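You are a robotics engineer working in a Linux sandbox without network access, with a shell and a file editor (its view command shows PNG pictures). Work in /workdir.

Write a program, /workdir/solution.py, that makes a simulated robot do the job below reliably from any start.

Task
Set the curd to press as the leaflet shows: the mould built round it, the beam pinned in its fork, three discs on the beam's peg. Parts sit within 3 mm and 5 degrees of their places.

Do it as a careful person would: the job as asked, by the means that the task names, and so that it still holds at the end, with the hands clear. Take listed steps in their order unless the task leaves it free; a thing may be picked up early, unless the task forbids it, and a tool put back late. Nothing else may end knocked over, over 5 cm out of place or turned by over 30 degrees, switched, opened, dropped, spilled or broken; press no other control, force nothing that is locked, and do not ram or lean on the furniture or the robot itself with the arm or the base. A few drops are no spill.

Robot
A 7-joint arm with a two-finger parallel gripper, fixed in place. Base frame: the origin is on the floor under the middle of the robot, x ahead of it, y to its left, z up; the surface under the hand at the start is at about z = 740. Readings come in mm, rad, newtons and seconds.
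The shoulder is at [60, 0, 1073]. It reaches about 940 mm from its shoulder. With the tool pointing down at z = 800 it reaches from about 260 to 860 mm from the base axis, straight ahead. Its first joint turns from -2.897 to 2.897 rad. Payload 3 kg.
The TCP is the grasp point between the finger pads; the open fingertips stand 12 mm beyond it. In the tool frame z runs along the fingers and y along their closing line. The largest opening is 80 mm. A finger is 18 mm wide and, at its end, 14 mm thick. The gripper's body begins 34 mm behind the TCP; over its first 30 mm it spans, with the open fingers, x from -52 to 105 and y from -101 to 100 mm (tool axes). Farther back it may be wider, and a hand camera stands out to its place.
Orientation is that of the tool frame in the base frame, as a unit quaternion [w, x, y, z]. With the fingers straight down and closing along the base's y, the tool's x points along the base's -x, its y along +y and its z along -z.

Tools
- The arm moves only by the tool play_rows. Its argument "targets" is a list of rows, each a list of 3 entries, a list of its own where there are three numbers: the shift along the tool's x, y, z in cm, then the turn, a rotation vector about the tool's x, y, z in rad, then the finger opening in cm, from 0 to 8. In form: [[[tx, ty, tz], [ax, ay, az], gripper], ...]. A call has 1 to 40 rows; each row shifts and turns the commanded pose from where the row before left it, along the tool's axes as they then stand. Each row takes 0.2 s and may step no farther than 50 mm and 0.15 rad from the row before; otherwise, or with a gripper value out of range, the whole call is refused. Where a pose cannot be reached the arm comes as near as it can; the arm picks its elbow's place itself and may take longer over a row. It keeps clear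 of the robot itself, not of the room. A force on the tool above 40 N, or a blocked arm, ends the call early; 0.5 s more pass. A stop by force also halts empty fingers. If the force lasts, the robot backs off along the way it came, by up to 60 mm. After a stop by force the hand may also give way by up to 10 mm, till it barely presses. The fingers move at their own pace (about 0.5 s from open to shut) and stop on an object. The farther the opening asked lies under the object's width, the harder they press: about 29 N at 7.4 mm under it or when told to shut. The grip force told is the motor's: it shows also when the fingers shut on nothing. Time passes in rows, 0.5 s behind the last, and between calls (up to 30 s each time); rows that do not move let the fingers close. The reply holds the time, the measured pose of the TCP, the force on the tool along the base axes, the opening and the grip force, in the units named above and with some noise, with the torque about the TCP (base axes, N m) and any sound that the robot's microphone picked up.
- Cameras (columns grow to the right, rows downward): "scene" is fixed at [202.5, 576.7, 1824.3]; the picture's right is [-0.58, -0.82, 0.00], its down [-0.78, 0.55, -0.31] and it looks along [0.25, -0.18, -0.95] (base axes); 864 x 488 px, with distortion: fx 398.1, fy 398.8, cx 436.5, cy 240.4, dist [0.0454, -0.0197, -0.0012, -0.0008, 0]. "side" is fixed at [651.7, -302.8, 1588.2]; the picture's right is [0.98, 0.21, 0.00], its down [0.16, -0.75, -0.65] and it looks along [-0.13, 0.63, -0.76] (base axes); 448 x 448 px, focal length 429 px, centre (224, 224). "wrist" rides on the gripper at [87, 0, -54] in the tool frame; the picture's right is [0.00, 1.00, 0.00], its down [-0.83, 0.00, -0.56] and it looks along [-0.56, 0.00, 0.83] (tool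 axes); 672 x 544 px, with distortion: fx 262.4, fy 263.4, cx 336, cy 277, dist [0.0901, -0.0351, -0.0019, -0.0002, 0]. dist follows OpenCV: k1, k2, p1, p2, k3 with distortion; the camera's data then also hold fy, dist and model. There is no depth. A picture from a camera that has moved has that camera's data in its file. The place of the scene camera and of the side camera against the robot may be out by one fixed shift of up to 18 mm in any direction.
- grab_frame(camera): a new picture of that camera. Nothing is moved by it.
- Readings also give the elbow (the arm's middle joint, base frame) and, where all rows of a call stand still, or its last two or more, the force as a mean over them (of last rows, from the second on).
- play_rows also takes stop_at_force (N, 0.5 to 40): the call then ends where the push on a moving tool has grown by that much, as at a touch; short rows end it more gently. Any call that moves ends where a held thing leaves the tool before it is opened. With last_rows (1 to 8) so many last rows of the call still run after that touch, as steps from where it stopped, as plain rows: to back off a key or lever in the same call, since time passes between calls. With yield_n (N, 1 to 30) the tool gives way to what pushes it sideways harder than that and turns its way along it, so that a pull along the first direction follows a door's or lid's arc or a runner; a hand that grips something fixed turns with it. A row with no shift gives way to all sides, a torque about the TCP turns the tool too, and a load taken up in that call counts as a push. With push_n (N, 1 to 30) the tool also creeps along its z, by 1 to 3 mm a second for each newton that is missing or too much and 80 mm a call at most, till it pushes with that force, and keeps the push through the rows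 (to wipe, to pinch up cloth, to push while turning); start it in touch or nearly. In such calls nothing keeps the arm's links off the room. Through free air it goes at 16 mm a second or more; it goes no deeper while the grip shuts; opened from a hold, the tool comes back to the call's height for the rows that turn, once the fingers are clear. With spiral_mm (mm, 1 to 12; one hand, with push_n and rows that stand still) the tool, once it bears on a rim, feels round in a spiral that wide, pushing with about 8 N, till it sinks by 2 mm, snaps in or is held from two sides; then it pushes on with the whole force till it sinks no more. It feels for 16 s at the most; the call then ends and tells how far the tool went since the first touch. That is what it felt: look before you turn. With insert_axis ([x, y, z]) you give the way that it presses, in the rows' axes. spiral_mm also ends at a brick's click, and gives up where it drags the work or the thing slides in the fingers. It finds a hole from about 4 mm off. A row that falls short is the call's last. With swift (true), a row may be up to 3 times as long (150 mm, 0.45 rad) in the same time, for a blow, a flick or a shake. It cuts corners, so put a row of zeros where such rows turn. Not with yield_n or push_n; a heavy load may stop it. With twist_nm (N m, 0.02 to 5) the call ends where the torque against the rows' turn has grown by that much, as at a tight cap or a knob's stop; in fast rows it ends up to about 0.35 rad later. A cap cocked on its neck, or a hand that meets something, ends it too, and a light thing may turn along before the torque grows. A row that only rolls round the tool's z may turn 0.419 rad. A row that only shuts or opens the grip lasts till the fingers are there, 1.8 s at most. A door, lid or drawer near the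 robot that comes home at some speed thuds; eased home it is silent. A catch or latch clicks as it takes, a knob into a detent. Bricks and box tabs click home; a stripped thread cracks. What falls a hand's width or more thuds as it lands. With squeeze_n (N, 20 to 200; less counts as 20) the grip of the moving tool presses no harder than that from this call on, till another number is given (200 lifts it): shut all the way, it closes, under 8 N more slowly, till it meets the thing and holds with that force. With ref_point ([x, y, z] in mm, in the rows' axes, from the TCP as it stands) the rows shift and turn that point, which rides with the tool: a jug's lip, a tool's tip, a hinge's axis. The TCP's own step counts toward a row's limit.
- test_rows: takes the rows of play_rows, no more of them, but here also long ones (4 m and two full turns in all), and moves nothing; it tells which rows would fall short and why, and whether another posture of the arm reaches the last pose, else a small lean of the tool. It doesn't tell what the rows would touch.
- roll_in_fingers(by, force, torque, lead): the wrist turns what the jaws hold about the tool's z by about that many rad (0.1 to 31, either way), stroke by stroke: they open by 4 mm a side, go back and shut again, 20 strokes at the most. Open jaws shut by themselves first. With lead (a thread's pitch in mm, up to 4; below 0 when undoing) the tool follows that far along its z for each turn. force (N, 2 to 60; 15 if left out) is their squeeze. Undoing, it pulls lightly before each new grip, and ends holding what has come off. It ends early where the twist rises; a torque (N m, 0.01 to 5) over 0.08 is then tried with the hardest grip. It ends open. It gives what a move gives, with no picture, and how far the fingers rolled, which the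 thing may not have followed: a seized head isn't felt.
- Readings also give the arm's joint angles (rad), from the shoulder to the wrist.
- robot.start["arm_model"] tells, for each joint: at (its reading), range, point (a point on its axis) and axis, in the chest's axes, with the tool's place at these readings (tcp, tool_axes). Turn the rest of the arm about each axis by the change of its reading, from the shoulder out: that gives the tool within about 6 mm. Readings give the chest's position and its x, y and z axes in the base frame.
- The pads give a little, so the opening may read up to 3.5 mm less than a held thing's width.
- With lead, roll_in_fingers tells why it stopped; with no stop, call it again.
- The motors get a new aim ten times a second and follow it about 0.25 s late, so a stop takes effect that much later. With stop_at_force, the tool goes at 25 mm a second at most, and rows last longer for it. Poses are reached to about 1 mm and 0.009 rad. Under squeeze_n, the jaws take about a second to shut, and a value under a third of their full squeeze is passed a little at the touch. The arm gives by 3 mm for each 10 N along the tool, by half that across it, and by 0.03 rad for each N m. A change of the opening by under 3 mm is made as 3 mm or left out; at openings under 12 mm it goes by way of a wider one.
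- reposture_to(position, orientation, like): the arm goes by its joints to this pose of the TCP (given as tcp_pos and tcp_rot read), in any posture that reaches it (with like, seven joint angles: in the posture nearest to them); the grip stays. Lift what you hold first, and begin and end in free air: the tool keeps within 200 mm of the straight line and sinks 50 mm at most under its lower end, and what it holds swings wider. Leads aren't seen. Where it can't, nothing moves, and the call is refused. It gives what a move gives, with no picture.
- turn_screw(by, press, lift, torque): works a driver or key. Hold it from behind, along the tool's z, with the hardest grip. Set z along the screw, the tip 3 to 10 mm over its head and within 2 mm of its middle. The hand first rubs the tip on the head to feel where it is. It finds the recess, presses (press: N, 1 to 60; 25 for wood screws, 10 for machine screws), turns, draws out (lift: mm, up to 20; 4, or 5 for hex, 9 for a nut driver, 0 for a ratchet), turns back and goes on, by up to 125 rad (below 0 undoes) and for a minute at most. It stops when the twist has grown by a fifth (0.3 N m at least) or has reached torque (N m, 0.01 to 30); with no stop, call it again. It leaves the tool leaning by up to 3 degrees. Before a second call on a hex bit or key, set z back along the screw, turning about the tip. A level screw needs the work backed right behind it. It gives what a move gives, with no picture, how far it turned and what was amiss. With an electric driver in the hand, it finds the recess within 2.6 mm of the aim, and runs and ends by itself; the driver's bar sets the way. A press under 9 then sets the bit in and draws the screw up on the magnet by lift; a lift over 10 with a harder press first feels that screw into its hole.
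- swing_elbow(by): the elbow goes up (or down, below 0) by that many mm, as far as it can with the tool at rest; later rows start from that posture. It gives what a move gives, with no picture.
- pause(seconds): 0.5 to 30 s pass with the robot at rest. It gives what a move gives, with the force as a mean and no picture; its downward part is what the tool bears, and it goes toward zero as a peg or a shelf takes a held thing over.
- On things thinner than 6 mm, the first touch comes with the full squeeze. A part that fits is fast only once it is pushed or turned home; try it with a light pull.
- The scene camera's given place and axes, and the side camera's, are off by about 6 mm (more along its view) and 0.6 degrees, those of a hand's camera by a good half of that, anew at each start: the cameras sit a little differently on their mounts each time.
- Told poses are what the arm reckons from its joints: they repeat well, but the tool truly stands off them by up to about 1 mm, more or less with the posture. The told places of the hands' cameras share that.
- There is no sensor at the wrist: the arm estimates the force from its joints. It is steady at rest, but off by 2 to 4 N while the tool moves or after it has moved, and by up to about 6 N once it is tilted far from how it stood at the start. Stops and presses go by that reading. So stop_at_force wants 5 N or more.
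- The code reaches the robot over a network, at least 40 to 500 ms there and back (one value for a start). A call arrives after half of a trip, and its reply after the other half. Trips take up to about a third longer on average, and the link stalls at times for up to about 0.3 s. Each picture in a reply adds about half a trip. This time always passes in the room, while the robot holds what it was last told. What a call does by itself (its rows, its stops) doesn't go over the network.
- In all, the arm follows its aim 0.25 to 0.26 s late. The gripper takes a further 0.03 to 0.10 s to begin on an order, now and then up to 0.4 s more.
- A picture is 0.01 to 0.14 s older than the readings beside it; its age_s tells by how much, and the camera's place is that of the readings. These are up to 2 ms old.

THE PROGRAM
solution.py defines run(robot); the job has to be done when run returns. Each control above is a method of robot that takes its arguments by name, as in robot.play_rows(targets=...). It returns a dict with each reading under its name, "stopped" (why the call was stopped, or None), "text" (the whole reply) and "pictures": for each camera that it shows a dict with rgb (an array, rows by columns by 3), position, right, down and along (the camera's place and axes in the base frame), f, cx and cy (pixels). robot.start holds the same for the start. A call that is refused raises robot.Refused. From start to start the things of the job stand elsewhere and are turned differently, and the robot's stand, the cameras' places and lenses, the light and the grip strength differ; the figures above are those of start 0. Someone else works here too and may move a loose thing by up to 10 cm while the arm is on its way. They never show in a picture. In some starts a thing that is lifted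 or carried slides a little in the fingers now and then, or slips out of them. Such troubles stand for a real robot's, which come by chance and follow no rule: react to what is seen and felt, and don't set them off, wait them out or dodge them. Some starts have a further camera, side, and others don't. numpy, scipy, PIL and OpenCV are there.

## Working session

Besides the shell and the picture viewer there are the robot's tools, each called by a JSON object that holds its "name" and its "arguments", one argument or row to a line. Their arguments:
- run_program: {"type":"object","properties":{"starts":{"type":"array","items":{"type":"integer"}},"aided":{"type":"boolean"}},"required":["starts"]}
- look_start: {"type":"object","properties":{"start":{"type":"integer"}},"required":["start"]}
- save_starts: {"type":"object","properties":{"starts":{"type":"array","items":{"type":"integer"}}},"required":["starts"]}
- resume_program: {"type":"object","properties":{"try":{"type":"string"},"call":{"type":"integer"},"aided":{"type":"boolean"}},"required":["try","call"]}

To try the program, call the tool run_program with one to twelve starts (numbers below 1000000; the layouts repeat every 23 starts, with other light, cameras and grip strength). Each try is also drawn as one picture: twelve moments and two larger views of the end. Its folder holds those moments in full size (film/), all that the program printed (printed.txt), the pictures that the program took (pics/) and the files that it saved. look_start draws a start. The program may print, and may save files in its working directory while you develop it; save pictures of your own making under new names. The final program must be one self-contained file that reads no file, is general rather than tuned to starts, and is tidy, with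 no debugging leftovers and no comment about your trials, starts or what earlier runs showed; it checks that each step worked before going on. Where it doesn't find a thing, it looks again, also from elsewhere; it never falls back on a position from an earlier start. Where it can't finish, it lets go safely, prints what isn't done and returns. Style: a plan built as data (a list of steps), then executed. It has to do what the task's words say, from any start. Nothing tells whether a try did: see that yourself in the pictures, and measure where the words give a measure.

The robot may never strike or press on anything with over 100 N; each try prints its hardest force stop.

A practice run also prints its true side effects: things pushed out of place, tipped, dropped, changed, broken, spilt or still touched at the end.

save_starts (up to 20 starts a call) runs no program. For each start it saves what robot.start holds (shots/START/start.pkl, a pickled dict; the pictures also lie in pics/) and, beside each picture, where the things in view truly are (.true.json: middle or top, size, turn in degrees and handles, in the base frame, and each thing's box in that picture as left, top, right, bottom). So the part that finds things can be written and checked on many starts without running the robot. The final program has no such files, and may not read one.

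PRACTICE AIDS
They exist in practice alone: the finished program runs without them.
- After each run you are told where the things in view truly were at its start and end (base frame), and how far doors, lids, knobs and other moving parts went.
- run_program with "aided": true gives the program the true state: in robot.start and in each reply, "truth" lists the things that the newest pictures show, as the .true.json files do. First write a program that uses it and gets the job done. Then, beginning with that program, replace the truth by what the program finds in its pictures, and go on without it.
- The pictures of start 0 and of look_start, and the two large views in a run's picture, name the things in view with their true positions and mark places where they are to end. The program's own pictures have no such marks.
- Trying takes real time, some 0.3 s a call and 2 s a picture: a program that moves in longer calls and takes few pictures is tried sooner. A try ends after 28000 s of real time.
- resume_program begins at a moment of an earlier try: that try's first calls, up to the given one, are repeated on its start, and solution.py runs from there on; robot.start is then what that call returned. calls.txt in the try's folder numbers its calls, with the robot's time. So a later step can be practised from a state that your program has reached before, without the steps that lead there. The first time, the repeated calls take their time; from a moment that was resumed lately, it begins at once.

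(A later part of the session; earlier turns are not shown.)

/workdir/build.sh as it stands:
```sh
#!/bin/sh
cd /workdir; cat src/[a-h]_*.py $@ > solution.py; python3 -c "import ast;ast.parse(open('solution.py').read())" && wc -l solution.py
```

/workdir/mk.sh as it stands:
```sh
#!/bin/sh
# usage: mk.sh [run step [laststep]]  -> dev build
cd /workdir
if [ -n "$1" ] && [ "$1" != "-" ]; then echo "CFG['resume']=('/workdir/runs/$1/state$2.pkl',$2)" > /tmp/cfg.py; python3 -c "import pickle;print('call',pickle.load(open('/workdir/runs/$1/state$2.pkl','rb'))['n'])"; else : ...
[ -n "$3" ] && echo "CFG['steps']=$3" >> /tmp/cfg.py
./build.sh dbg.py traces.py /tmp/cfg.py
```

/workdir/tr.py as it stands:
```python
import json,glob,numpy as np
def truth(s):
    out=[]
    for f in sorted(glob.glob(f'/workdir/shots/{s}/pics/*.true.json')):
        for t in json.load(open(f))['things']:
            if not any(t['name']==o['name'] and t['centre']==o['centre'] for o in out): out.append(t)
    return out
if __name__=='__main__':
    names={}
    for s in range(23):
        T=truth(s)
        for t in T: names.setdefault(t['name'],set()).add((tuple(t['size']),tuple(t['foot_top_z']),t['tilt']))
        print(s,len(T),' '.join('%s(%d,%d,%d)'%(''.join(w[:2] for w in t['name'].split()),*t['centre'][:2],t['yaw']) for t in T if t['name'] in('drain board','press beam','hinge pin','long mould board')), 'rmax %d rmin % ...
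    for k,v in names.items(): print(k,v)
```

```bash
cd /workdir && cat src/h_job.py
```

```text
# ---------------------------------------------------------------- the plan


class Leg:
    """A stretch of a part's way in, which ends `height` mm before the part's place. Along x and y, the side by
    the fingers is dipped by `dip` (rad) and the part is shifted toward that side by `shift`. Where a rim is in
    the way, spots `grid` mm apart are tried. A `snug` leg may end at a touch, which later legs allow for.
    A `truing` leg draws the thing under the part back to where that belongs."""

    def __init__(self, height, grid=(9, 9), dip=(0, 0), shift=(0, 0), snug=False, truing=False, force=6.0):
        self.height, self.grid, self.snug, self.truing, self.force = height, grid, snug, truing, force
        self.dip, self.shift = np.array(dip), np.array(shift)

    def spots(self):
        """Where to try after a touch: the same spot, as the force reading is rough, and then round it."""
        steps = [np.arange(-int(3.3 / step), int(3.3 / step) + 1) * step for step in self.grid]
        spots = sorted(np.stack(np.meshgrid(*steps), -1).reshape(-1, 2), key=np.linalg.norm)
        return spots[:5] + spots[:21]


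class Step:
    """Bring a part of a kind to the pose `at` in the frame of the built thing of the kind `base`.
    It comes in against the z of `axes` from `rim` mm away, by its legs. `play` marks the shifts and turns
    by which it can sit off its place, and `tolerance` is how far it may (mm)."""

    def __init__(self, text, kind, base, at, rim, legs, axes=UPRIGHT, play=(1, 1, 0, 0, 0, 1), tolerance=2.3):
        self.text, self.kind, self.base, self.at, self.rim, self.legs = text, kind, base, at, rim, legs
        self.axes, self.play, self.tolerance = axes, play, tolerance

    def place(self, bodies):
        return built_from(self.base, bodies)[0].pose @ self.at

    def drift(self, bodies):
        """How far a place on the beam has swung aside with the beam."""
        base = built_from(self.base, bodies)[0]
        return ((base.pose - base.goal) @ self.at)[:3, 3] * (1, 1, 0) * (self.base is BEAM)


def corner_first(height, dip, level, grid):
    """Legs that dip one corner into an opening, slide it to the opening's corner and level the part there."""
    return [Leg(height, (2, 2), dip, (-2, -2)), Leg(height, dip=dip, shift=(1.2, 1.2), snug=True),
            Leg(level, grid, shift=(1.2, 1.2)), Leg(HOME, grid)]


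HOME = -3.5
END_FIRST = [Leg(7, (2.5, 0.5), (0.09, 0), (-1.8, 0)), Leg(7, dip=(0.09, 0), shift=(2.5, 0), snug=True),
             Leg(2.9, (0.6, 9), shift=(2.5, 0)), Leg(HOME, (0.6, 9), shift=(2.1, 0))]
SLOT_BY_SLOT = [Leg(50, (9, 0.55), (0.06, 0), (2, 0)), Leg(37, (9, 0.4), (0.06, 0)), Leg(22, (0.5, 9), (0.06, 0)),
                Leg(18, (0.5, 9)), Leg(HOME, (0.5, 0.5))]
PLAN = [
    Step("beaker into its recess", BEAKER, PRESS, flat(0, RECESS_Y, RECESS_Z), 8, [Leg(HOME, (1.6, 1.6))]),
    Step("drain board onto the plinth", DRAIN, PRESS, flat(0, 0, PLINTH_Z), 16,
         corner_first(10.5, (0.06, 0.08), 2, (1.1, 1.1))),
    *(Step(f"short board into the {side} groove", SHORT, DRAIN, flat(x, 0, GROOVE_Z, np.pi / 2), 21, END_FIRST,
           play=0) for side, x in (("inner", -GROOVE_X), ("outer", GROOVE_X))),
    Step("curd between the boards", CURD, DRAIN, flat(0, 0, FLOOR_Z), 60, [Leg(HOME, (1.5, 9))]),
    *(Step(f"long board onto the {side} slots", LONG, DRAIN, flat(0, y, FLOOR_Z), 62, SLOT_BY_SLOT, play=0)
      for side, y in (("far", SLOT_Y), ("near", -SLOT_Y))),
    Step("pressing board onto the curd", LID, DRAIN, flat(0, 0, FLOOR_Z + CURD_H), 22,
         corner_first(17.5, (0.075, 0.12), 10, (1.0, 1.0))),
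    Step("pressing peg into its socket", PEG, LID, flat(0, 0, LID_H - SPIGOT_H), 13, [Leg(HOME, (1.4, 1.4))],
         play=0),
    Step("beam into the fork", BEAM, PRESS, frame(HINGE - BEAM_HOLE), 31, [Leg(20, (9, 0.7)), Leg(-1)], tolerance=1.7),
    Step("hinge pin through fork and beam", PIN, PRESS, frame(HINGE - FORK_HALF * Y), PIN_SHANK,
         [Leg(22, (1.5, 1.5), force=12), Leg(-5, force=26)], axes=frame(rot=np.pi / 2 * X), play=0),
    *(Step(f"disc {i + 1} onto the beam's peg", DISC, BEAM, flat(BEAM_PEG_X, 0, BEAM_H + i * DISC_H),
           BEAM_PEG_H - i * DISC_H, [Leg(9, (1.5, 1.5)), Leg(HOME, (1.5, 1.5), truing=True)],
           play=(1, 1, 1, 0, 0, 0), tolerance=2.5) for i in range(3)),
]
PARK = Step("onto the table", None, PRESS, UPRIGHT, 6, [Leg(HOME, snug=True)] * 2)


# ---------------------------------------------------------------- carrying it out

GENTLE = (BEAKER, CURD)
AWKWARD = 4.0
TRIES = 10
PLAIN = 0.75
IN_HAND = (0.4, 0.4, 0.4, 0.004, 0.004, 0.004)
CREPT = (1.5, 0.4, 1.5, 0.004, 0.01, 0.004)
SLID = (4.0, 0.5, 4.0, 0.004, 0.08, 0.004)
IN_PLACE = (3.0, 3.0, 2.0, 0.03, 0.03, 0.04)
TIPS = [frame(3 * UP, 0.05 * axis) for axis in (X, -X, Y, -Y)] + [frame(7 * UP)]


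def lie_of(body):
    """The index of the lie that a part is nearest to."""
    return int(np.argmax([max(T[2, :3] @ lie[2, :3] for T in alike(body.kind, body.pose)) for lie in LIES[body.kind]]))


def hold_score(kind, pose, view, slack=1.5):
    """How well a view confirms a held part's pose, mostly by the edges that a slide between the pads would shift."""
    share, count = support(kind.shape, pose, [view], [], slack + 1.5 * (kind is CURD), upright=0.25)
    return share * count / (count + 8) + 0.3 * colour_share(kind, pose, [view], [])[0]


def slides(pose, tool):
    """The poses to which a held part may have sagged and swung between the pads."""
    across = unit(np.cross(tool[:3, 1], UP))
    for sag, aside, turn in product(range(-3, 28, 3), (0, -4, 4), np.arange(-0.72, 0.73, 0.06)):
        yield shifted(tool @ frame(rot=turn * Y) @ inv(tool) @ pose, aside * across - sag * UP)


def seat_in_hand(kind, pose, view, far):
    """(score, pose) of a held part: as it was, crept a little or, if `far`, slid. The less it moved, the likelier."""
    def worth(fit):
        moved = np.linalg.norm(apply(fit - pose, kind.shape.centre)) + 40 * np.linalg.norm(offset(fit, pose)[3:])
        return hold_score(kind, fit, view) - min(0.03 * moved, 0.15 + 0.005 * moved)

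    best = refine(kind.shape, pose, [view], [], IN_HAND, (3, 2, 2), view.tool)
    if hold_score(kind, best, view) < PLAIN:
        starts = [shifted(pose, by * view.pose[:3, 1]) for by in (-3.6, -2.4, -1.2, 0, 1.2, 2.4)]
        best = max([best] + [refine(kind.shape, T, [view], [], CREPT, (4, 3, 2, 2), view.tool, pose) for T in starts],
                   key=worth)
    if far and hold_score(kind, best, view) < PLAIN:
        starts = sorted(slides(pose, view.tool), key=lambda T: -hold_score(kind, T, view, 4))[:12]
        best = max([best] + [refine(kind.shape, T, [view], [], SLID, axes=view.tool) for T in starts], key=worth)
    return hold_score(kind, best, view), best


def sits(body, pose, tolerance, turn):
    """Whether a pose is within a tolerance (mm) and a turn (rad) of a part's goal."""
    spot = BEAM_HOLE if body.kind is BEAM else body.shape.centre
    miss = (apply(pose, spot) - apply(body.goal, spot)) * (1, 1, 0.7)
    return np.linalg.norm(miss) < tolerance and np.linalg.norm(offset(pose, body.goal)[3:]) < turn


class Job:
    """Carries out steps. `part` is the thing being reached for, `origin` where it was taken from,
    and `glance` the last view of it in the hand with how plain that was."""

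    def __init__(self, robot):
        self.room, self.part, self.origin, self.glance = Room(robot), None, None, None
        self.arm, self.planner = self.room.arm, self.room.planner

    # ---- choosing what to do

    def undone(self, steps):
        return [step for step in steps if all(body.built is not step for body in self.room.bodies)]

    def direct(self, step, bodies):
        """The part and the move that take a step most easily; the move has no grip if none does."""
        goal, options = step.place(bodies), []
        run_up = (goal @ step.axes)[:3, 2] * step.rim * (step.axes is not UPRIGHT)
        for body in bodies:
            if body.kind is step.kind and not body.built:
                limit = min((move.cost for _, move in options), default=np.inf)
                move = self.planner.transfer(body.kind, body.pose, [goal], without(bodies, body), run_up, limit)
                options.append((body, move))
        if not options:
            raise Trouble(f"the {step.kind.name} is not to be seen")
        return min(options, key=lambda option: (option[1].grip is None, option[1].cost))

    def parking(self, body, lie):
        """Poses on free parts of the table in which a part can wait."""
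        bodies = self.room.others(body)
        bodies += [Body(BEAM, bodies[0].pose @ frame(HINGE - BEAM_HOLE))]
        radius = np.linalg.norm(apply(lie, body.shape.points - body.shape.centre)[:, :2] - lie[:2, 3], axis=1).max()
        centred = shifted(lie, -apply(lie, body.shape.centre) * (1, 1, 0))
        turns = np.linspace(0, 2 * np.pi, 1 if body.kind.round and abs(lie[2, 2]) > 0.99 else 12, endpoint=False)
        return [flat(*spot, turn) @ centred for spot in self.room.free_spots(radius, bodies, body.middle) for turn in turns]

    def detour(self, body, limit=np.inf):
        """The best move of a part to a handy place on the table: turned toward upright, or ready for that turn."""
        kind, others, lie = body.kind, self.room.others(body), lie_of(body)
        turned = self.parking(body, LIES[kind][max(lie - 1, 0)])
        move = self.planner.transfer(kind, body.pose, turned, others, limit=limit)
        if move.grip or lie == 0:
            return move
        ready = (T for T in self.parking(body, LIES[kind][lie]) if self.planner.transfer(kind, T, turned, others).grip)
        return self.planner.transfer(kind, body.pose, list(islice(ready, 3)), others, limit=limit)

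    def in_the_way(self):
        """Parts that the growing press would make hard to get at, with how hard."""
        future = {Body(body.kind, body.pose, body.built): body for body in self.room.bodies}
        bodies, hard = list(future), []
        for step in PLAN:
            body, move = self.direct(step, bodies)
            if move.cost > AWKWARD:
                hard.append((future[body], move.cost))
            bodies = without(bodies, body) + [Body(body.kind, step.place(bodies), step)]
        return hard

    # ---- handling

    def measure(self, body, views):
        """Fit a loose part anew, provided that the newest picture still shows it there or cannot show it."""
        others = self.room.others(body)
        if support(body.shape, body.pose, views[-1:], others)[1] < 20:
            return
        score, pose = best_fit(body.kind, beside(body.pose, 4), views[-1:], others)
        if score < 0.45:
            raise Trouble(f"the {body.kind.name} is not where it was")
        same = [view for view in views if evidence(body.kind, pose, [view], others) > 0.7 * score]
        body.pose = refine(body.shape, pose, same, others, reaches=(3, 2, 2), prior=body.pose)

    def take(self, body, move):
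        """Look at the part from above, go down beside it, grip it and draw it out."""
        room, arm, views = self.room, self.arm, []
        self.part, body.pose, hold = body, move.source, inv(move.source) @ move.pick
        self.origin = move.source
        P = apply(body.pose, body.shape.points) - move.pick[:3, 3]
        over = max(P[np.linalg.norm(P[:, :2], axis=1) < 55, 2].max() + 24, 20)
        room.travel(raised(move.pick, over + 60))
        arm.grip(move.opening)
        for height in (over + 60, over):
            arm.move(raised(body.pose @ hold, height), within=2.0)
            views.append(room.look())
            self.measure(body, views)
        target = body.pose @ hold
        arm.move(raised(target, over - 6))
        if not any(arm.feel(target, 3.0, pace=3.0, force=7.0) for _ in range(2)):
            raise Trouble(f"the fingers met something beside the {body.kind.name}")
        arm.grip(0, squeeze_n=20 if body.kind in GENTLE else 200)
        if not move.grip.width - 4 < arm.width < move.grip.width + 3:
            raise Trouble(f"the fingers did not get the {body.kind.name}")
        room.held, body.holder, body.built, arm.held_width = body, None, None, arm.width
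        room.in_hand = frame((inv(arm.tool) @ target)[:3, 3] * (1, 0, 1)) @ inv(move.grip.pose)
        self.part, self.glance = None, (None, 1.0)
        self.draw_out()

    def draw_out(self):
        """Free the held part: the pin comes out of the fork along its axis, all else upward."""
        room, arm = self.room, self.arm
        pose, hinge = arm.tool @ room.in_hand, room.bodies[0].pose @ frame(HINGE)
        if room.held.kind is PIN and distance(pose, hinge) < FORK_HALF + PIN_SHANK + 3:
            arm.move(shifted(arm.aim, -(PIN_SHANK + 8) * hinge[:3, 1]), pace=3, within=3.0)
        arm.move(raised(arm.aim, 20), pace=5, within=3.0)

    def drag(self, body):
        """Slide a part that cannot be gripped to where it can, with the shut fingertips on top of it."""
        room, arm = self.room, self.arm
        tool, shift = self.planner.drag(body, room.others(body), lambda pose: room.on_table(pose[:3, 3], 40))
        if tool is None:
            raise Trouble(f"there is no way to grip the {body.kind.name}")
        self.part, hold = body, inv(body.pose) @ tool
        room.travel(raised(tool, 70))
        self.measure(body, [room.look()])
        arm.grip(0)
        arm.move(raised(body.pose @ hold, 6))
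        arm.feel(raised(body.pose @ hold, -6), 0, force=5.0)
        pressed = raised(arm.tool, -3.5)
        arm.play([pressed] * 2)
        arm.play(straight(pressed, shifted(pressed, shift), 4), stop_at_force=14)
        body.pose = shifted(body.pose, (arm.tool - pressed)[:3, 3] * (1, 1, 0))
        self.recover()

    def check_hand(self, view):
        """See how the part sits between the fingers; tells whether that is plain, or as plain as it gets."""
        room, body = self.room, self.room.held
        (before, clarity), (score, pose) = self.glance, seat_in_hand(body.kind, body.pose, view, False)
        if score < PLAIN and before:
            score, pose = seat_in_hand(body.kind, body.pose, Still([before, view]), True)
        body.pose, room.in_hand, self.glance = pose, inv(view.tool) @ pose, (view, score)
        return score > min(PLAIN, clarity - 0.1)

    def carry(self, target):
        """Take the held part to above a tool pose, with a look at it before and after the way across."""
        room, arm = self.room, self.arm
        for end in (lambda: arm.aim, target):
            room.travel(self.planner.clear_above(end(), *room.setting()))
            for _ in range(3):
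                if self.check_hand(room.look()):
                    break
                arm.move(raised(arm.aim, 20), within=3.0)

    def set_down(self, step, entry, goal):
        """Bring the held part before its place, line it up by sight, and feel it in."""
        room, arm, seat, taken = self.room, self.arm, inv(entry) @ goal, self.room.in_hand
        sides = np.where((seat @ inv(room.in_hand))[:2, 3] >= 0, 1, -1)

        def tool_at(leg, height, aside):
            dip = sides * leg.dip
            motion = frame((*(sides * leg.shift + aside), height), (-dip[1], dip[0], 0))
            return inv(room.skew) @ entry @ motion @ seat @ inv(room.in_hand)

        def position():
            return (inv(entry) @ room.skew @ arm.tool @ room.in_hand @ inv(seat))[:3, 3]

        def go_in():
            aside = np.zeros(2)
            for leg in step.legs:
                near = 1.8 - min(leg.height, 0)
                aside = aside - leg.truing * step.drift(room.bodies) @ entry[:3, :2]
                spots, centre, depth = [], aside, np.inf
                while not arm.feel(tool_at(leg, leg.height, aside), 0.5 if leg.snug else near, force=leg.force):
                    if leg.snug:
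                        aside = np.where(leg.shift, position()[:2] - sides * leg.shift, aside)
                        break
                    if position()[2] < depth - 2.5:
                        spots, centre, depth = leg.spots(), aside, position()[2]
                    if not spots:
                        return False
                    aside, above = centre + spots.pop(0), position()[2] + 2.5
                    arm.follow([shifted(arm.aim, 2.5 * entry[:3, 2]), tool_at(leg, above, aside)])
            return True

        def before_place(height):
            slid = np.linalg.norm(offset(room.in_hand, taken) * (1, 1, 1, 60, 60, 60)) > 4
            if slid and np.isinf(self.planner.cost(goal @ inv(room.in_hand), arm.width + PLAY, room.others(room.held))):
                raise Trouble(f"the {room.held.kind.name} has slid too far in the fingers")
            return tool_at(step.legs[0], step.rim + height, (0, 0))

        room.skew = np.eye(4)
        self.carry(lambda: raised(before_place(10), 20))
        for _ in range(3):
            for height in (10, 25, 8, 25, 8):
                arm.move(before_place(height))
                view = room.look()
                plain = self.check_hand(view if step is PARK else room.anchor(view, step.base))
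                if plain and distance(arm.tool, before_place(height)) < 1.5:
                    break
            arm.move(before_place(4), within=0.6)
            if go_in():
                return
            arm.move(shifted(arm.aim, (step.rim + 25 - position()[2]) * entry[:3, 2]), pace=3, within=3.0)
            self.glance = (room.look(), 1.0)
        raise Trouble(f"the {room.held.kind.name} does not go in")

    def let_go(self):
        room, arm, body = self.room, self.arm, self.room.held
        body.pose, room.held, self.part = room.skew @ arm.tool @ room.in_hand, None, body
        arm.grip(arm.width + 2 * PLAY + 1)
        self.rise()
        self.part = None

    def rise(self):
        """Take the empty hand up until it has room to open, and open it."""
        self.arm.move(self.planner.clear_above(raised(self.arm.aim, 30), 80, self.room.bodies), pace=7, within=3.0)
        self.arm.grip(80)

    def park(self, goal):
        self.set_down(PARK, flat(*goal[:2, 3], TABLE_Z), goal)
        self.room.held.parked = True
        self.let_go()

    def put_aside(self, body, limit=np.inf):
        """Bring a part to where it is easier to take; tells whether there was a way within the limit."""
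        move = self.detour(body, limit)
        if move.grip:
            self.take(body, move)
            self.park(move.goal)
        elif np.isinf(limit):
            self.drag(body)
        return bool(move.grip) or np.isinf(limit)

    # ---- checking

    def judge(self, body, views):
        """Fit a part near its goal: whether it is to be seen there at all, and its pose."""
        others = self.room.others(body)
        if body.built:
            share, count = support(body.shape, body.pose, views, others, 2.0)
            if count < 100 or share > 0.75:
                return True, body.pose
        starts = beside(body.goal, 3)[:5] + [body.pose] + [body.goal @ tip for tip in TIPS]
        score, pose = best_fit(body.kind, starts, views, others, IN_PLACE)
        return score > (0.2 if body.built else 0.5), pose

    def inspect(self, step, body):
        """See that a part has come to sit in its place, and that what was built before still does."""
        room, middle = self.room, apply(body.goal, BEAM_HOLE if body.kind is BEAM else body.shape.centre)
        doubtful = dict.fromkeys([part for part in room.bodies[1:] if part.built] + [body])
        base = PRESS if step.base is BEAM else step.base
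        views = [room.anchor(room.look(), base)]
        for turns in ((1.5, 0), (-1.3, 2.9)):
            views += [room.anchor(view, base) for view in room.look_at(middle, turns, 190, (0.7, 0.45, 0.9, 0.2))]
            room.follow_lever(views)
            for part in list(doubtful):
                seen, pose = doubtful[part] = self.judge(part, views)
                if seen and part.built and sits(part, pose, part.built.tolerance + 1, 0.08):
                    del doubtful[part]
                elif seen and part is body and sits(part, pose, step.tolerance, 0.06):
                    del doubtful[part]
                    body.pose = nudged(body.goal, offset(pose, body.goal) * step.play)
                    body.built, room.bodies = step, room.others(body) + [body]
            if not doubtful:
                return
        for part, (seen, pose) in doubtful.items():
            part.built, part.pose = None, pose
            if not seen:
                room.lose(part)
        room.find_lost()

    # ---- going through the plan

    def attempt(self, step):
        """Take a step, or do what has to come before it."""
        room, goal = self.room, step.place(self.room.bodies)
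        body, move = self.direct(step, room.bodies)
        loose = [other for other in room.others(body) if other.kind in GRIPS and other.built not in PLAN[:PLAN.index(step)]]
        over = [other for other in loose if lies_over(other, body.shape, goal) or lies_over(other, *body)]
        if over:
            later = [other for other in loose if other.built]
            self.put_aside(later[-1] if later else max(over, key=lambda other: other.middle[2]))
            return
        awkward = not move.grip or move.cost > AWKWARD + 2 and not body.parked
        if awkward and self.put_aside(body, move.cost - 2):
            return
        self.take(body, move)
        self.set_down(step, goal @ step.axes, move.goal)
        self.let_go()
        body.goal = shifted(move.goal, -step.drift(room.bodies))
        self.inspect(step, body)

    def advance(self, steps):
        """Work on the first of the steps that is not done; tells whether all are."""
        for step in self.undone(steps)[:1]:
            self.attempt(step)
        return not self.undone(steps)

    def make_way(self):
        """Move aside the parts that would be hard to get at later; tells whether none is left to move."""
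        moved = [self.put_aside(body, cost - 1.5) and np.isinf(cost)
                 for body, cost in self.in_the_way() if lie_of(body) == 0 and not body.holder]
        return not any(moved)

    def put_down(self):
        """Set the held part on the table: upright if the hand can do that, else turned as it is, else back."""
        room, body = self.room, self.room.held
        self.draw_out()
        grip, as_it_is = Grip(inv(room.in_hand), self.arm.width, 0), frame(rot=(self.arm.tool @ room.in_hand)[:3, :3])
        for lie in (*LIES[body.kind], raised(as_it_is, -lowest(body.shape, as_it_is))):
            cost, goal = self.planner.put(body.kind, grip, self.parking(body, lie), room.others(body))
            if np.isfinite(cost):
                return self.park(goal)
        self.park(self.origin)

    def free_hand(self):
        """Put down what is still held, and take the hand clear."""
        room, arm = self.room, self.arm
        if room.held and arm.width > arm.held_width - 3.5:
            return self.put_down()
        if room.held:
            self.part, room.held.pose, room.held = room.held, arm.tool @ room.in_hand, None
        arm.grip(arm.opening or (arm.width > 3) * (arm.width + 2 * PLAY))
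        self.rise()

    def recover(self):
        """After trouble: free the hand and find again what may have been moved."""
        room = self.room
        self.free_hand()
        part, self.part = self.part, None
        if part:
            holder = part.holder
            moved = holder and evidence(holder.kind, holder.pose, [room.look()], room.others(holder)) < 0.3
            room.lose(holder if moved else part)
        room.find_lost()

    def insist(self, action, *args):
        """Repeat an action until it says that it is done, recovering from troubles; else tells what is wrong."""
        reason, troubled = "it does not come to sit right", False
        for _ in range(TRIES):
            try:
                if troubled:
                    self.recover()
                troubled = False
                if action(*args):
                    return None
            except (Trouble, self.room.robot.Refused) as trouble:
                reason, troubled = str(trouble), True
        with suppress(Trouble, self.room.robot.Refused):
            self.free_hand()
        return reason


def run(robot):
    job = Job(robot)
    reason = job.insist(job.room.survey)
    if not reason:
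        job.insist(job.make_way)
    for count in range(len(PLAN)):
        reason = reason or job.insist(job.advance, PLAN[:count + 1])
    if reason:
        print(f"Stopped: {reason}. Not done: " + "; ".join(step.text for step in job.undone(PLAN)) + ".")
    else:
        print("The curd is set to press.")
```

```bash
cd /workdir && cat dbg.py traces.py; cat /tmp/hf.py; cat hset.py; sed -n 1,200p dev.py
```

```text
# ======================= dev only
import pickle, os, sys, traceback, time
np.set_printoptions(suppress=True, linewidth=200, precision=2)
CFG = dict(resume=None, steps=None, max=1000)
KINDS = {k.name: k for k in (PRESS, BEAKER, DRAIN, SHORT, LONG, CURD, LID, PEG, BEAM, PIN, DISC, RACK, REST, LEAFLET)}
LOG = open('log.txt', 'w')
def log(*a): print(*a, file=LOG, flush=True)
def p6(v): return '(%.1f %.1f %.1f | %.1f %.1f %.1f)' % (*v[:3], *np.degrees(v[3:]))
def pT(T): return '[%.1f %.1f %.1f yaw %.1f tilt %.1f]' % (*T[:3, 3], np.degrees(yaw_of(T)), np.degrees(np.arccos(np.clip(abs(T[2, 2]), 0, 1))))
class Proxy:
    def __init__(s, r, start, n=0): s.r, s.start, s.n, s.Refused, s.last, s.pics = r, start, n, r.Refused, r.start, 0
    seen, truth = [], []
    def watch(s, rep):
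        T = s.truth = rep.get('truth') or []
        for t in T['things'] if isinstance(T, dict) else T:
            key = (t['name'], t['centre'], t['yaw'], t['tilt'])
            if not any(k[0] == key[0] and np.abs(np.subtract(k[1], key[1])).max() < 1.5 for k in s.seen):
                s.seen.append(key)
                if s.n > 50: log('    TRUTH', *key)
    def __getattr__(s, name):
        def call(**k):
            try: rep = getattr(s.r, name)(**k)
            except s.r.Refused as e:
                s.n += 1; log('   #%d %s REFUSED %s' % (s.n, name, e)); raise
            s.n += 1
            if s.n > CFG['max']: raise KeyError('too many calls')
            if 'tcp_pos' in rep: s.last = rep
            o = {a: (np.round(b, 2).tolist() if a == 'insert_axis' else b) for a, b in k.items() if a != 'targets'}
            if name == 'grab_frame': s.pics += 1; log('   #%d picture %d' % (s.n, s.pics)); s.watch(rep)
            elif 'tcp_pos' in rep:
                extra = {a: b for a, b in rep.items() if a not in ('t', 'tcp_pos', 'tcp_rot', 'force', 'moment', 'grip_width', 'grasp_force', 'joint angles', 'elbow', 'chest position', 'chest axes', 'pictures', 'text', 'truth', 'mean force', "joints allow a turn about the tool's z of") and b}
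                log('   #%d t%.0f %s %s %s -> %s F%s w%.1f g%.0f %s' % (s.n, rep.get('t', 0), name[:4], len(k.get('targets', [])), o or '', np.array(rep['tcp_pos']), np.array(rep['force']), rep['grip_width'], rep['grasp_force'], str(extra.get('stopped') or extra).replace('the commanded pose', 'cp').replace('the force on the tool', 'F').replace("changed by as much as was asked; cp now lies on the row's line, as far along as the tool got", '')[:330] if extra else ''))
            return rep
        return call
def trace(cls, name, after=None):
    f = getattr(cls, name)
    def g(self, *a, **k):
        log(' >' + name, *[x.kind.name if isinstance(x, Body) else x.name if isinstance(x, Kind) else '' for x in a])
        r = f(self, *a, **k)
        if after: log(' <' + name, after(self, r, *a))
        return r
    setattr(cls, name, g)
def enc(R, k, v):
    if k == 'holder': return R.bodies.index(v) if v in R.bodies else None
    if k == 'built' and v in PLAN: return ('step', PLAN.index(v))
    return v
def dump(job, name):
    R = job.room
    pickle.dump(dict(bodies=[(b.kind.name, {k: enc(R, k, v) for k, v in vars(b).items() if k not in ('kind', 'shape')}) for b in R.bodies], rim=R.rim, biases=R.biases, mount=R.mount, table=R.table, n=R.robot.n,
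                     start={k: v for k, v in R.robot.start.items() if k != 'truth'}), open(name, 'wb'))
def load(robot, f):
    d = pickle.load(open(f, 'rb'))
    job = Job(Proxy(robot, d['start'], d['n'])); R = job.room
    for n, v in d['bodies']:
        b = Body(KINDS[n], v['pose']); vars(b).update(v); R.bodies.append(b)
        if isinstance(b.built, tuple): b.built = PLAN[b.built[1]]
    for b in R.bodies: b.holder = None if b.holder is None else R.bodies[b.holder]
    R.biases = d.get('biases', []); R.mount, R.table, R.rim = d['mount'], d['table'], d['rim']; R.arm.read(robot.start); R.arm.aim = R.arm.tool; R.arm.opening = min(80, R.arm.width)
    return job
def inB(R, T): return inv(R.bodies[0].pose) @ T
def mv(m): return 'none' if not m.grip else 'cost %.1f grip %s lean %.0f open %.1f' % (m.cost, m.grip.pose[:3, 3], np.degrees(np.arcsin(m.pick[2, 0])), m.opening)
_d = Job.direct
def d_(self, step, bodies):
    r = _d(self, step, bodies)
    if bodies is self.room.bodies: log(' direct', mv(r[1]))
    return r
Job.direct = d_
trace(Job, 'detour', lambda j, r, b, *a: '%s %s %s' % (b.kind.name, mv(r), r.grip and pT(r.goal)))
trace(Job, 'in_the_way', lambda j, r: [(b.kind.name, round(c, 1)) for b, c in r])
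trace(Job, 'measure', lambda j, r, b, v: '%s ev %.2f' % (pT(b.pose), evidence(b.kind, b.pose, v[-1:], j.room.others(b))))
trace(Job, 'take'); trace(Job, 'set_down'); trace(Job, 'let_go'); trace(Job, 'drag'); trace(Job, 'put_down')
trace(Room, 'find', lambda R, r, *a: '%s %s' % (r, pT(R.bodies[-1].pose)))
trace(Search, 'fallen', lambda s, r, k, p: '%.2f %s' % (r[0], r[1] is not None and pT(r[1])))
trace(Planner, 'drag', lambda s, r, *a: r[0] is not None and '%s %s' % (pT(r[0]), r[1]))
_ch = Job.check_hand
def ch(self, view):
    R = self.room; before = R.in_hand; had = self.glance[0]
    view.pic = R.robot.pics
    note('hand', self, R.held, skew=R.skew, glance=had and getattr(had, 'pic', R.robot.pics - 1)); r = _ch(self, view)
    d = offset(R.in_hand, before)
    log(' check_hand %s %.2f still %.2f change %s skew@tool %s' % (r, hold_score(R.held.kind, R.held.pose, view), self.glance[1], p6(d), p6(offset(R.skew @ self.arm.tool, self.arm.tool))))
    if np.linalg.norm(d * (1, 1, 1, 60, 60, 60)) > 3: EVENTS.append('%d:slid %.0f/%.0f' % (CUR[0], np.linalg.norm(d[:3]), np.degrees(np.linalg.norm(d[3:]))))
    return r
Job.check_hand = ch
_feel = Arm.feel
def feel(self, target, near, **k):
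    r = _feel(self, target, near, **k); R = JOB[0].room
    if R.held: T = inB(R, R.skew @ self.tool @ R.in_hand); log('  feel', r, 'part', pT(T))
    return r
Arm.feel = feel
def t_init(self, text):
    Exception.__init__(self, text); log(' TROUBLE', text); EVENTS.append('%d:%s' % (CUR[0], text[:40]))
Trouble.__init__ = t_init
trace(Job, 'recover')
CUR, DATA = [-1], []
def note(what, job, body, **more):
    R = job.room; T = R.robot.truth
    DATA.append(dict(what=what, step=CUR[0], pic=R.robot.pics, body=R.bodies.index(body), bodies=[(b.kind.name, b.pose, bool(b.built)) for b in R.bodies], mount=R.mount, table=R.table, in_hand=R.in_hand, width=job.arm.width, truth=T, **more))
    pickle.dump(DATA, open('data.pkl', 'wb'))
_in = Job.inspect
def ins(self, step, body):
    note('inspect', self, body, goal=body.goal); was = [b for b in self.room.bodies if b.built] + [body]; r = _in(self, step, body)
    for b in was:
        if not b.built: EVENTS.append('%d:unbuilt %s' % (CUR[0], b.kind.name))
    return r
Job.inspect = ins
_j = Job.judge
def judge(self, body, views):
    r = _j(self, body, views)
    if r[1] is not body.pose: log('  judge', body.kind.name, bool(body.built), r[0], 'ev %.2f' % evidence(body.kind, r[1], views, self.room.others(body)), 'miss', p6(offset(r[1], body.goal)), 'views', len(views))
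    return r
Job.judge = judge
trace(Job, 'inspect', lambda j, r, st, b: 'built %s' % bool(b.built))
JOB, EVENTS = [], []
def run(robot):
    i, reason = -1, None
    try:
        if CFG['resume']: job = load(robot, CFG['resume'][0]); first = CFG['resume'][1]; JOB.append(job)
        else:
            job = Job(Proxy(robot, robot.start)); JOB.append(job); reason = job.insist(job.room.survey); first = -1
            log('SURVEY', [(b.kind.name[:5]) for b in job.room.bodies], 'lost', [l[0].name for l in job.room.lost])
        if first < 0: dump(job, 'state-1.pkl'); job.insist(job.make_way)
        for i, step in enumerate(PLAN):
            if i < first or (CFG['steps'] and i >= CFG['steps']): continue
            CUR[0] = i; dump(job, 'state%d.pkl' % i); log('STEP', i, step.text, 'after call', job.room.robot.n)
            reason = job.insist(job.advance, PLAN[:i + 1])
            if reason: break
        dump(job, 'state14.pkl')
        print('STOPPED %d %s' % (i, reason) if reason else 'DONE', EVENTS[:12]); log('STOPPED' if reason else 'DONE', reason, EVENTS)
    except Exception:
        log(traceback.format_exc()); print('FAILED step', i, EVENTS[:6], traceback.format_exc()[-160:]); log('FAILED', i, EVENTS)
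from dev import *
H=pickle.load(open('/workdir/v/holds.pkl','rb'))
part=int(sys.argv[1]); rng=np.random.default_rng(part); res={0:[],1:[],2:[]}; t0=time.time(); first=0
for run,step,name,ih,files in H[part::2]:
    kind=KINDS[name]; V=[View(pic(f),w,M,t) for f,w,M,t in files[:2]]; st=Still(V); c=kind.shape.centre
    true=seat_in_hand(kind,st.tool@ih,st,False)[1]; first+=seat_in_hand(kind,V[0].tool@ih,V[0],False)[0]>PLAIN
    for k in range(3):
        pose=st.tool@ih if k==0 else st.tool@frame(rot=-rng.uniform(-.4,.4)*(k==2)*Y)@inv(st.tool)@raised(true,rng.uniform(4,22))
        s,T=seat_in_hand(kind,pose,V[1],False); how='1'
        if s<PLAIN: s,T=seat_in_hand(kind,pose,st,True); how='S'
        e=np.linalg.norm(apply(T-true,c)),deg(np.linalg.norm(offset(T,true)[3:])); good=e[0]<2.5+2.2*(kind is BEAM) and e[1]<4+2*(kind is DISC); res[k].append(good)
        if not good: print(run[2]+run[9:],step,name[:8],k,how,'%.2f err %.1f %.0f'%(s,*e))
print({k:(sum(v),len(v)) for k,v in res.items()},'plain at first',first,time.time()-t0)
from dev import *
TN={'beaker':'whey beaker','drain board':'drain board','short board':'short mould board','long board':'long mould board','curd':'curd bundle','pressing board':'pressing board','pressing peg':'pressing peg','beam':'press beam','hinge pin':'hinge pin','disc':'iron disc'}
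CEN={'beaker':(0,0,22),'drain board':(0,-11.4,12),'short board':(0,0,33.2),'long board':(0,0,29.7),'curd':(0,0,22),'pressing board':(0,0,15),'pressing peg':(0,0,21),'beam':(0,0,33.7),'hinge pin':(0,13,0),'disc':(0,0,6)}
def holds(run):
    """sequences of hand records of one grasp"""
    out=[]; D=data(run)
    for d in D:
        if d['what']!='hand': continue
        if out and d['bodies'][d['body']][0]==out[-1][-1]['bodies'][out[-1][-1]['body']][0] and d['pic']-out[-1][-1]['pic']<=2 and d['step']==out[-1][-1]['step']: out[-1].append(d)
        else: out.append([d])
    return out
def true_miss(d,pose):
    n=d['bodies'][d['body']][0]; T=d['truth']; T=T['things'] if isinstance(T,dict) else T
    c=apply(pose,CEN[n]); ts=[t for t in T if t['name']==TN[n]]
    if not ts: return None
    t=min(ts,key=lambda t:np.linalg.norm(t['centre']-c))
    tilt=deg(np.arccos(abs(pose[2,1 if n=='hinge pin' else 2])))
    return np.array(t['centre'])-c,t['tilt']-tilt
if __name__=='__main__':
    for run in sorted(os.path.basename(r) for r in glob.glob('runs/0[12]*') if os.path.exists(r+'/data.pkl')):
        if run[:3] in('019','020'): continue
        H=holds(run); s=[]
        for h in H:
            ih=h[0]['in_hand']; ms=[]
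            for d in h:
                pose=d['bodies'][d['body']][1]@inv(d['in_hand'])@ih
                m=true_miss(d,pose)
                if m: ms.append(m)
            big=[m for m in ms if np.linalg.norm(m[0])>3.2 or abs(m[1])>3.5]
            if big: s.append('%d/%s:'%(h[0]['step'],h[0]['bodies'][h[0]['body']][0][:5])+' '.join('%.0f,%.0f'%(np.linalg.norm(m[0]),m[1]) for m in ms[:5]))
        print(run,len(H),' | '.join(s[:9]))
import sys,pickle,glob,json,time,os
for f in sorted(glob.glob('/workdir/src/[a-h]_*.py')): exec(compile(open(f).read(),f,'exec'))
from mont import tile
from tr import truth
rad,deg=np.radians,np.degrees
np.set_printoptions(suppress=True,linewidth=170)
def survey_views(s): return [View(pickle.load(open(f,'rb'))['pictures']['wrist'],80) for f in sorted(glob.glob(f'/workdir/runs/011_start{s}/snap*.pkl'))]
KN={'whey beaker':(BEAKER,0,0),'drain board':(DRAIN,0,11.4),'short mould board':(SHORT,0,0),'long mould board':(LONG,0,0),'curd bundle':(CURD,0,0),'pressing board':(LID,0,0),'pressing peg':(PEG,0,0),'press beam':(BEAM,0,0),'hinge pin':(PIN,0,-14),'iron disc':(DISC,0,0)}
def true_bodies(T):
    B=[]
    for t in T:
        if t['name'] in KN:
            k,dx,dy=KN[t['name']]; B.append(Body(k,flat(*t['centre'][:2],762 if k is PIN else t['foot_top_z'][0],rad(t['yaw']))@flat(dx,dy,0)))
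    bs=[b for b in B if b.kind in(SHORT,LONG)]; B.append(Body(RACK,flat(*np.mean([b.pose[:2,3] for b in bs],0),740,yaw_of(bs[0].pose))))
    B.append(Body(REST,[b for b in B if b.kind is PIN][0].pose@inv(CRADLE)))
    return B
def draw(v,bodies,k=2,only=None,gamma=.75):
    im=cv2.resize((255*(v.rgb[:,:,::-1]/255)**gamma).astype(np.uint8),None,fx=k,fy=k,interpolation=cv2.INTER_CUBIC)
    for sh,T in (bodies if only is None else only):
        P,t,l=sh.edges(apply(inv(T),v.eye))[:3]; P=apply(T,P); ok=v.sees(P,bodies)
        for u in v.project(P[ok]): cv2.circle(im,tuple(np.round(((u+.5)*k-.5)*16).astype(int)),12,(0,255,0),-1,cv2.LINE_AA,4)
    return im
KINDS={k.name:k for k in (PRESS,BEAKER,DRAIN,SHORT,LONG,CURD,LID,PEG,BEAM,PIN,DISC,RACK,REST,LEAFLET)}
def world(s):
    W,M=pickle.load(open(f'/workdir/v/world{s}.pkl','rb')); return [Body(KINDS[n],T) for n,T in W],M
def pic(f):
    d=json.load(open(f[:-4]+'.json')); d=d.get('camera',d) if isinstance(d.get('camera'),dict) else d
    d['rgb']=cv2.imread(f)[:,:,::-1]; return d
def wrist_files(run): return sorted(glob.glob(f'/workdir/runs/{run}/pics/*wrist.png'),key=lambda f:int(os.path.basename(f).split('_')[0]))
def run_views(run,M=None,width=80):
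    V=[View(pic(f),width,M) for f in wrist_files(run)[1:]]
    tab=table_colour(V[:10])
    for v in V: v.table=tab
    return V
def state(run,i):
    d=pickle.load(open(f'/workdir/runs/{run}/state{i}.pkl','rb')); B=[]
    for n,v in d['bodies']:
        b=Body(KINDS[n],v['pose']); vars(b).update(v); B.append(b)
    return B,d['mount'],d['table']
def rview(run,n,M,tab,width=80):
    return View(pic(wrist_files(run)[n]),width,M,tab,bias_of(run) if run>='023' else (0,0,0))
import functools,re
@functools.cache
def bias_of(run):
    F=wrist_files(run); W=[]; last=None
    for l in open(f'/workdir/runs/{run}/log.txt'):
        m=re.search(r'-> \[([^\]]*)\] F',l)
        if m: last=np.array(m.group(1).split(),float)
        m=re.search(r'picture (\d+)',l)
        if m and last is not None and len(W)<60: W.append((told_pose(json.load(open(F[int(m.group(1))][:-4]+'.json')))@inv(CAMERA))[:3,3]-last)
    return np.median(W,0)
def anchored(v,B,without=()):
    press=B[0].pose; parts=[b for b in B if b.built and b not in without]
    seen=refine(Group(parts,press),press,[v],[b for b in B if b not in parts],ANCHOR,(4,3,2,2)); v.correct(press@inv(seen)); return v
def crop(im,v,P,half,k):
    c=((v.project(np.asarray(P,float))+.5)*k).astype(int); im=cv2.copyMakeBorder(im,half,half,half,half,cv2.BORDER_CONSTANT); return im[c[1]:c[1]+2*half,c[0]:c[0]+2*half]
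def data(run): return pickle.load(open(f'/workdir/runs/{run}/data.pkl','rb'))
def scene_of(run,d):
    B=[Body(KINDS[n],T,built) for n,T,built in d['bodies']]; v=rview(run,d['pic'],d['mount'],d['table'],d['width'])
    if 'skew' in d: v.correct(d['skew'])
    return B,B[d['body']],v
def label(im,t): cv2.putText(im,t,(4,16),0,.5,(0,255,255),1,cv2.LINE_AA); return im
```

```bash
cd /workdir && sed -i 's/^PLAIN = 0.75/PLAIN = 0.9/' src/h_job.py && (./py /tmp/hf.py 0 > /tmp/o0.txt 2>&1 & ./py /tmp/hf.py 1 > /tmp/o1.txt 2>&1; wait; cat /tmp/o0.txt /tmp/o1.txt)
```

```text
812 11 disc 2 S 1.13 err 2.9 7
820 3 short bo 2 S 1.03 err 2.6 5
820 9 beam 1 S 0.89 err 4.8 1
15 1 drain bo 1 S 1.24 err 2.8 0
15 1 drain bo 2 S 1.24 err 2.7 0
15 3 short bo 2 S 0.91 err 2.2 7
110 2 short bo 1 S 0.96 err 1.9 6
29 2 short bo 2 S 1.00 err 0.5 5
29 4 curd 1 S 1.02 err 3.3 6
{0: (np.int64(38), 38), 1: (np.int64(34), 38), 2: (np.int64(33), 38)} plain at first 35 162.71250200271606
15 2 short bo 1 S 1.12 err 2.6 0
110 3 short bo 2 S 0.98 err 1.3 5
110 6 long boa 1 1 0.92 err 8.0 0
216 3 short bo 2 S 0.97 err 1.5 5
{0: (np.int64(37), 37), 1: (np.int64(35), 37), 2: (np.int64(35), 37)} plain at first 37 155.61493945121765
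```

```bash
cd /workdir && ./mk.sh
```

```text
2139 solution.py
```

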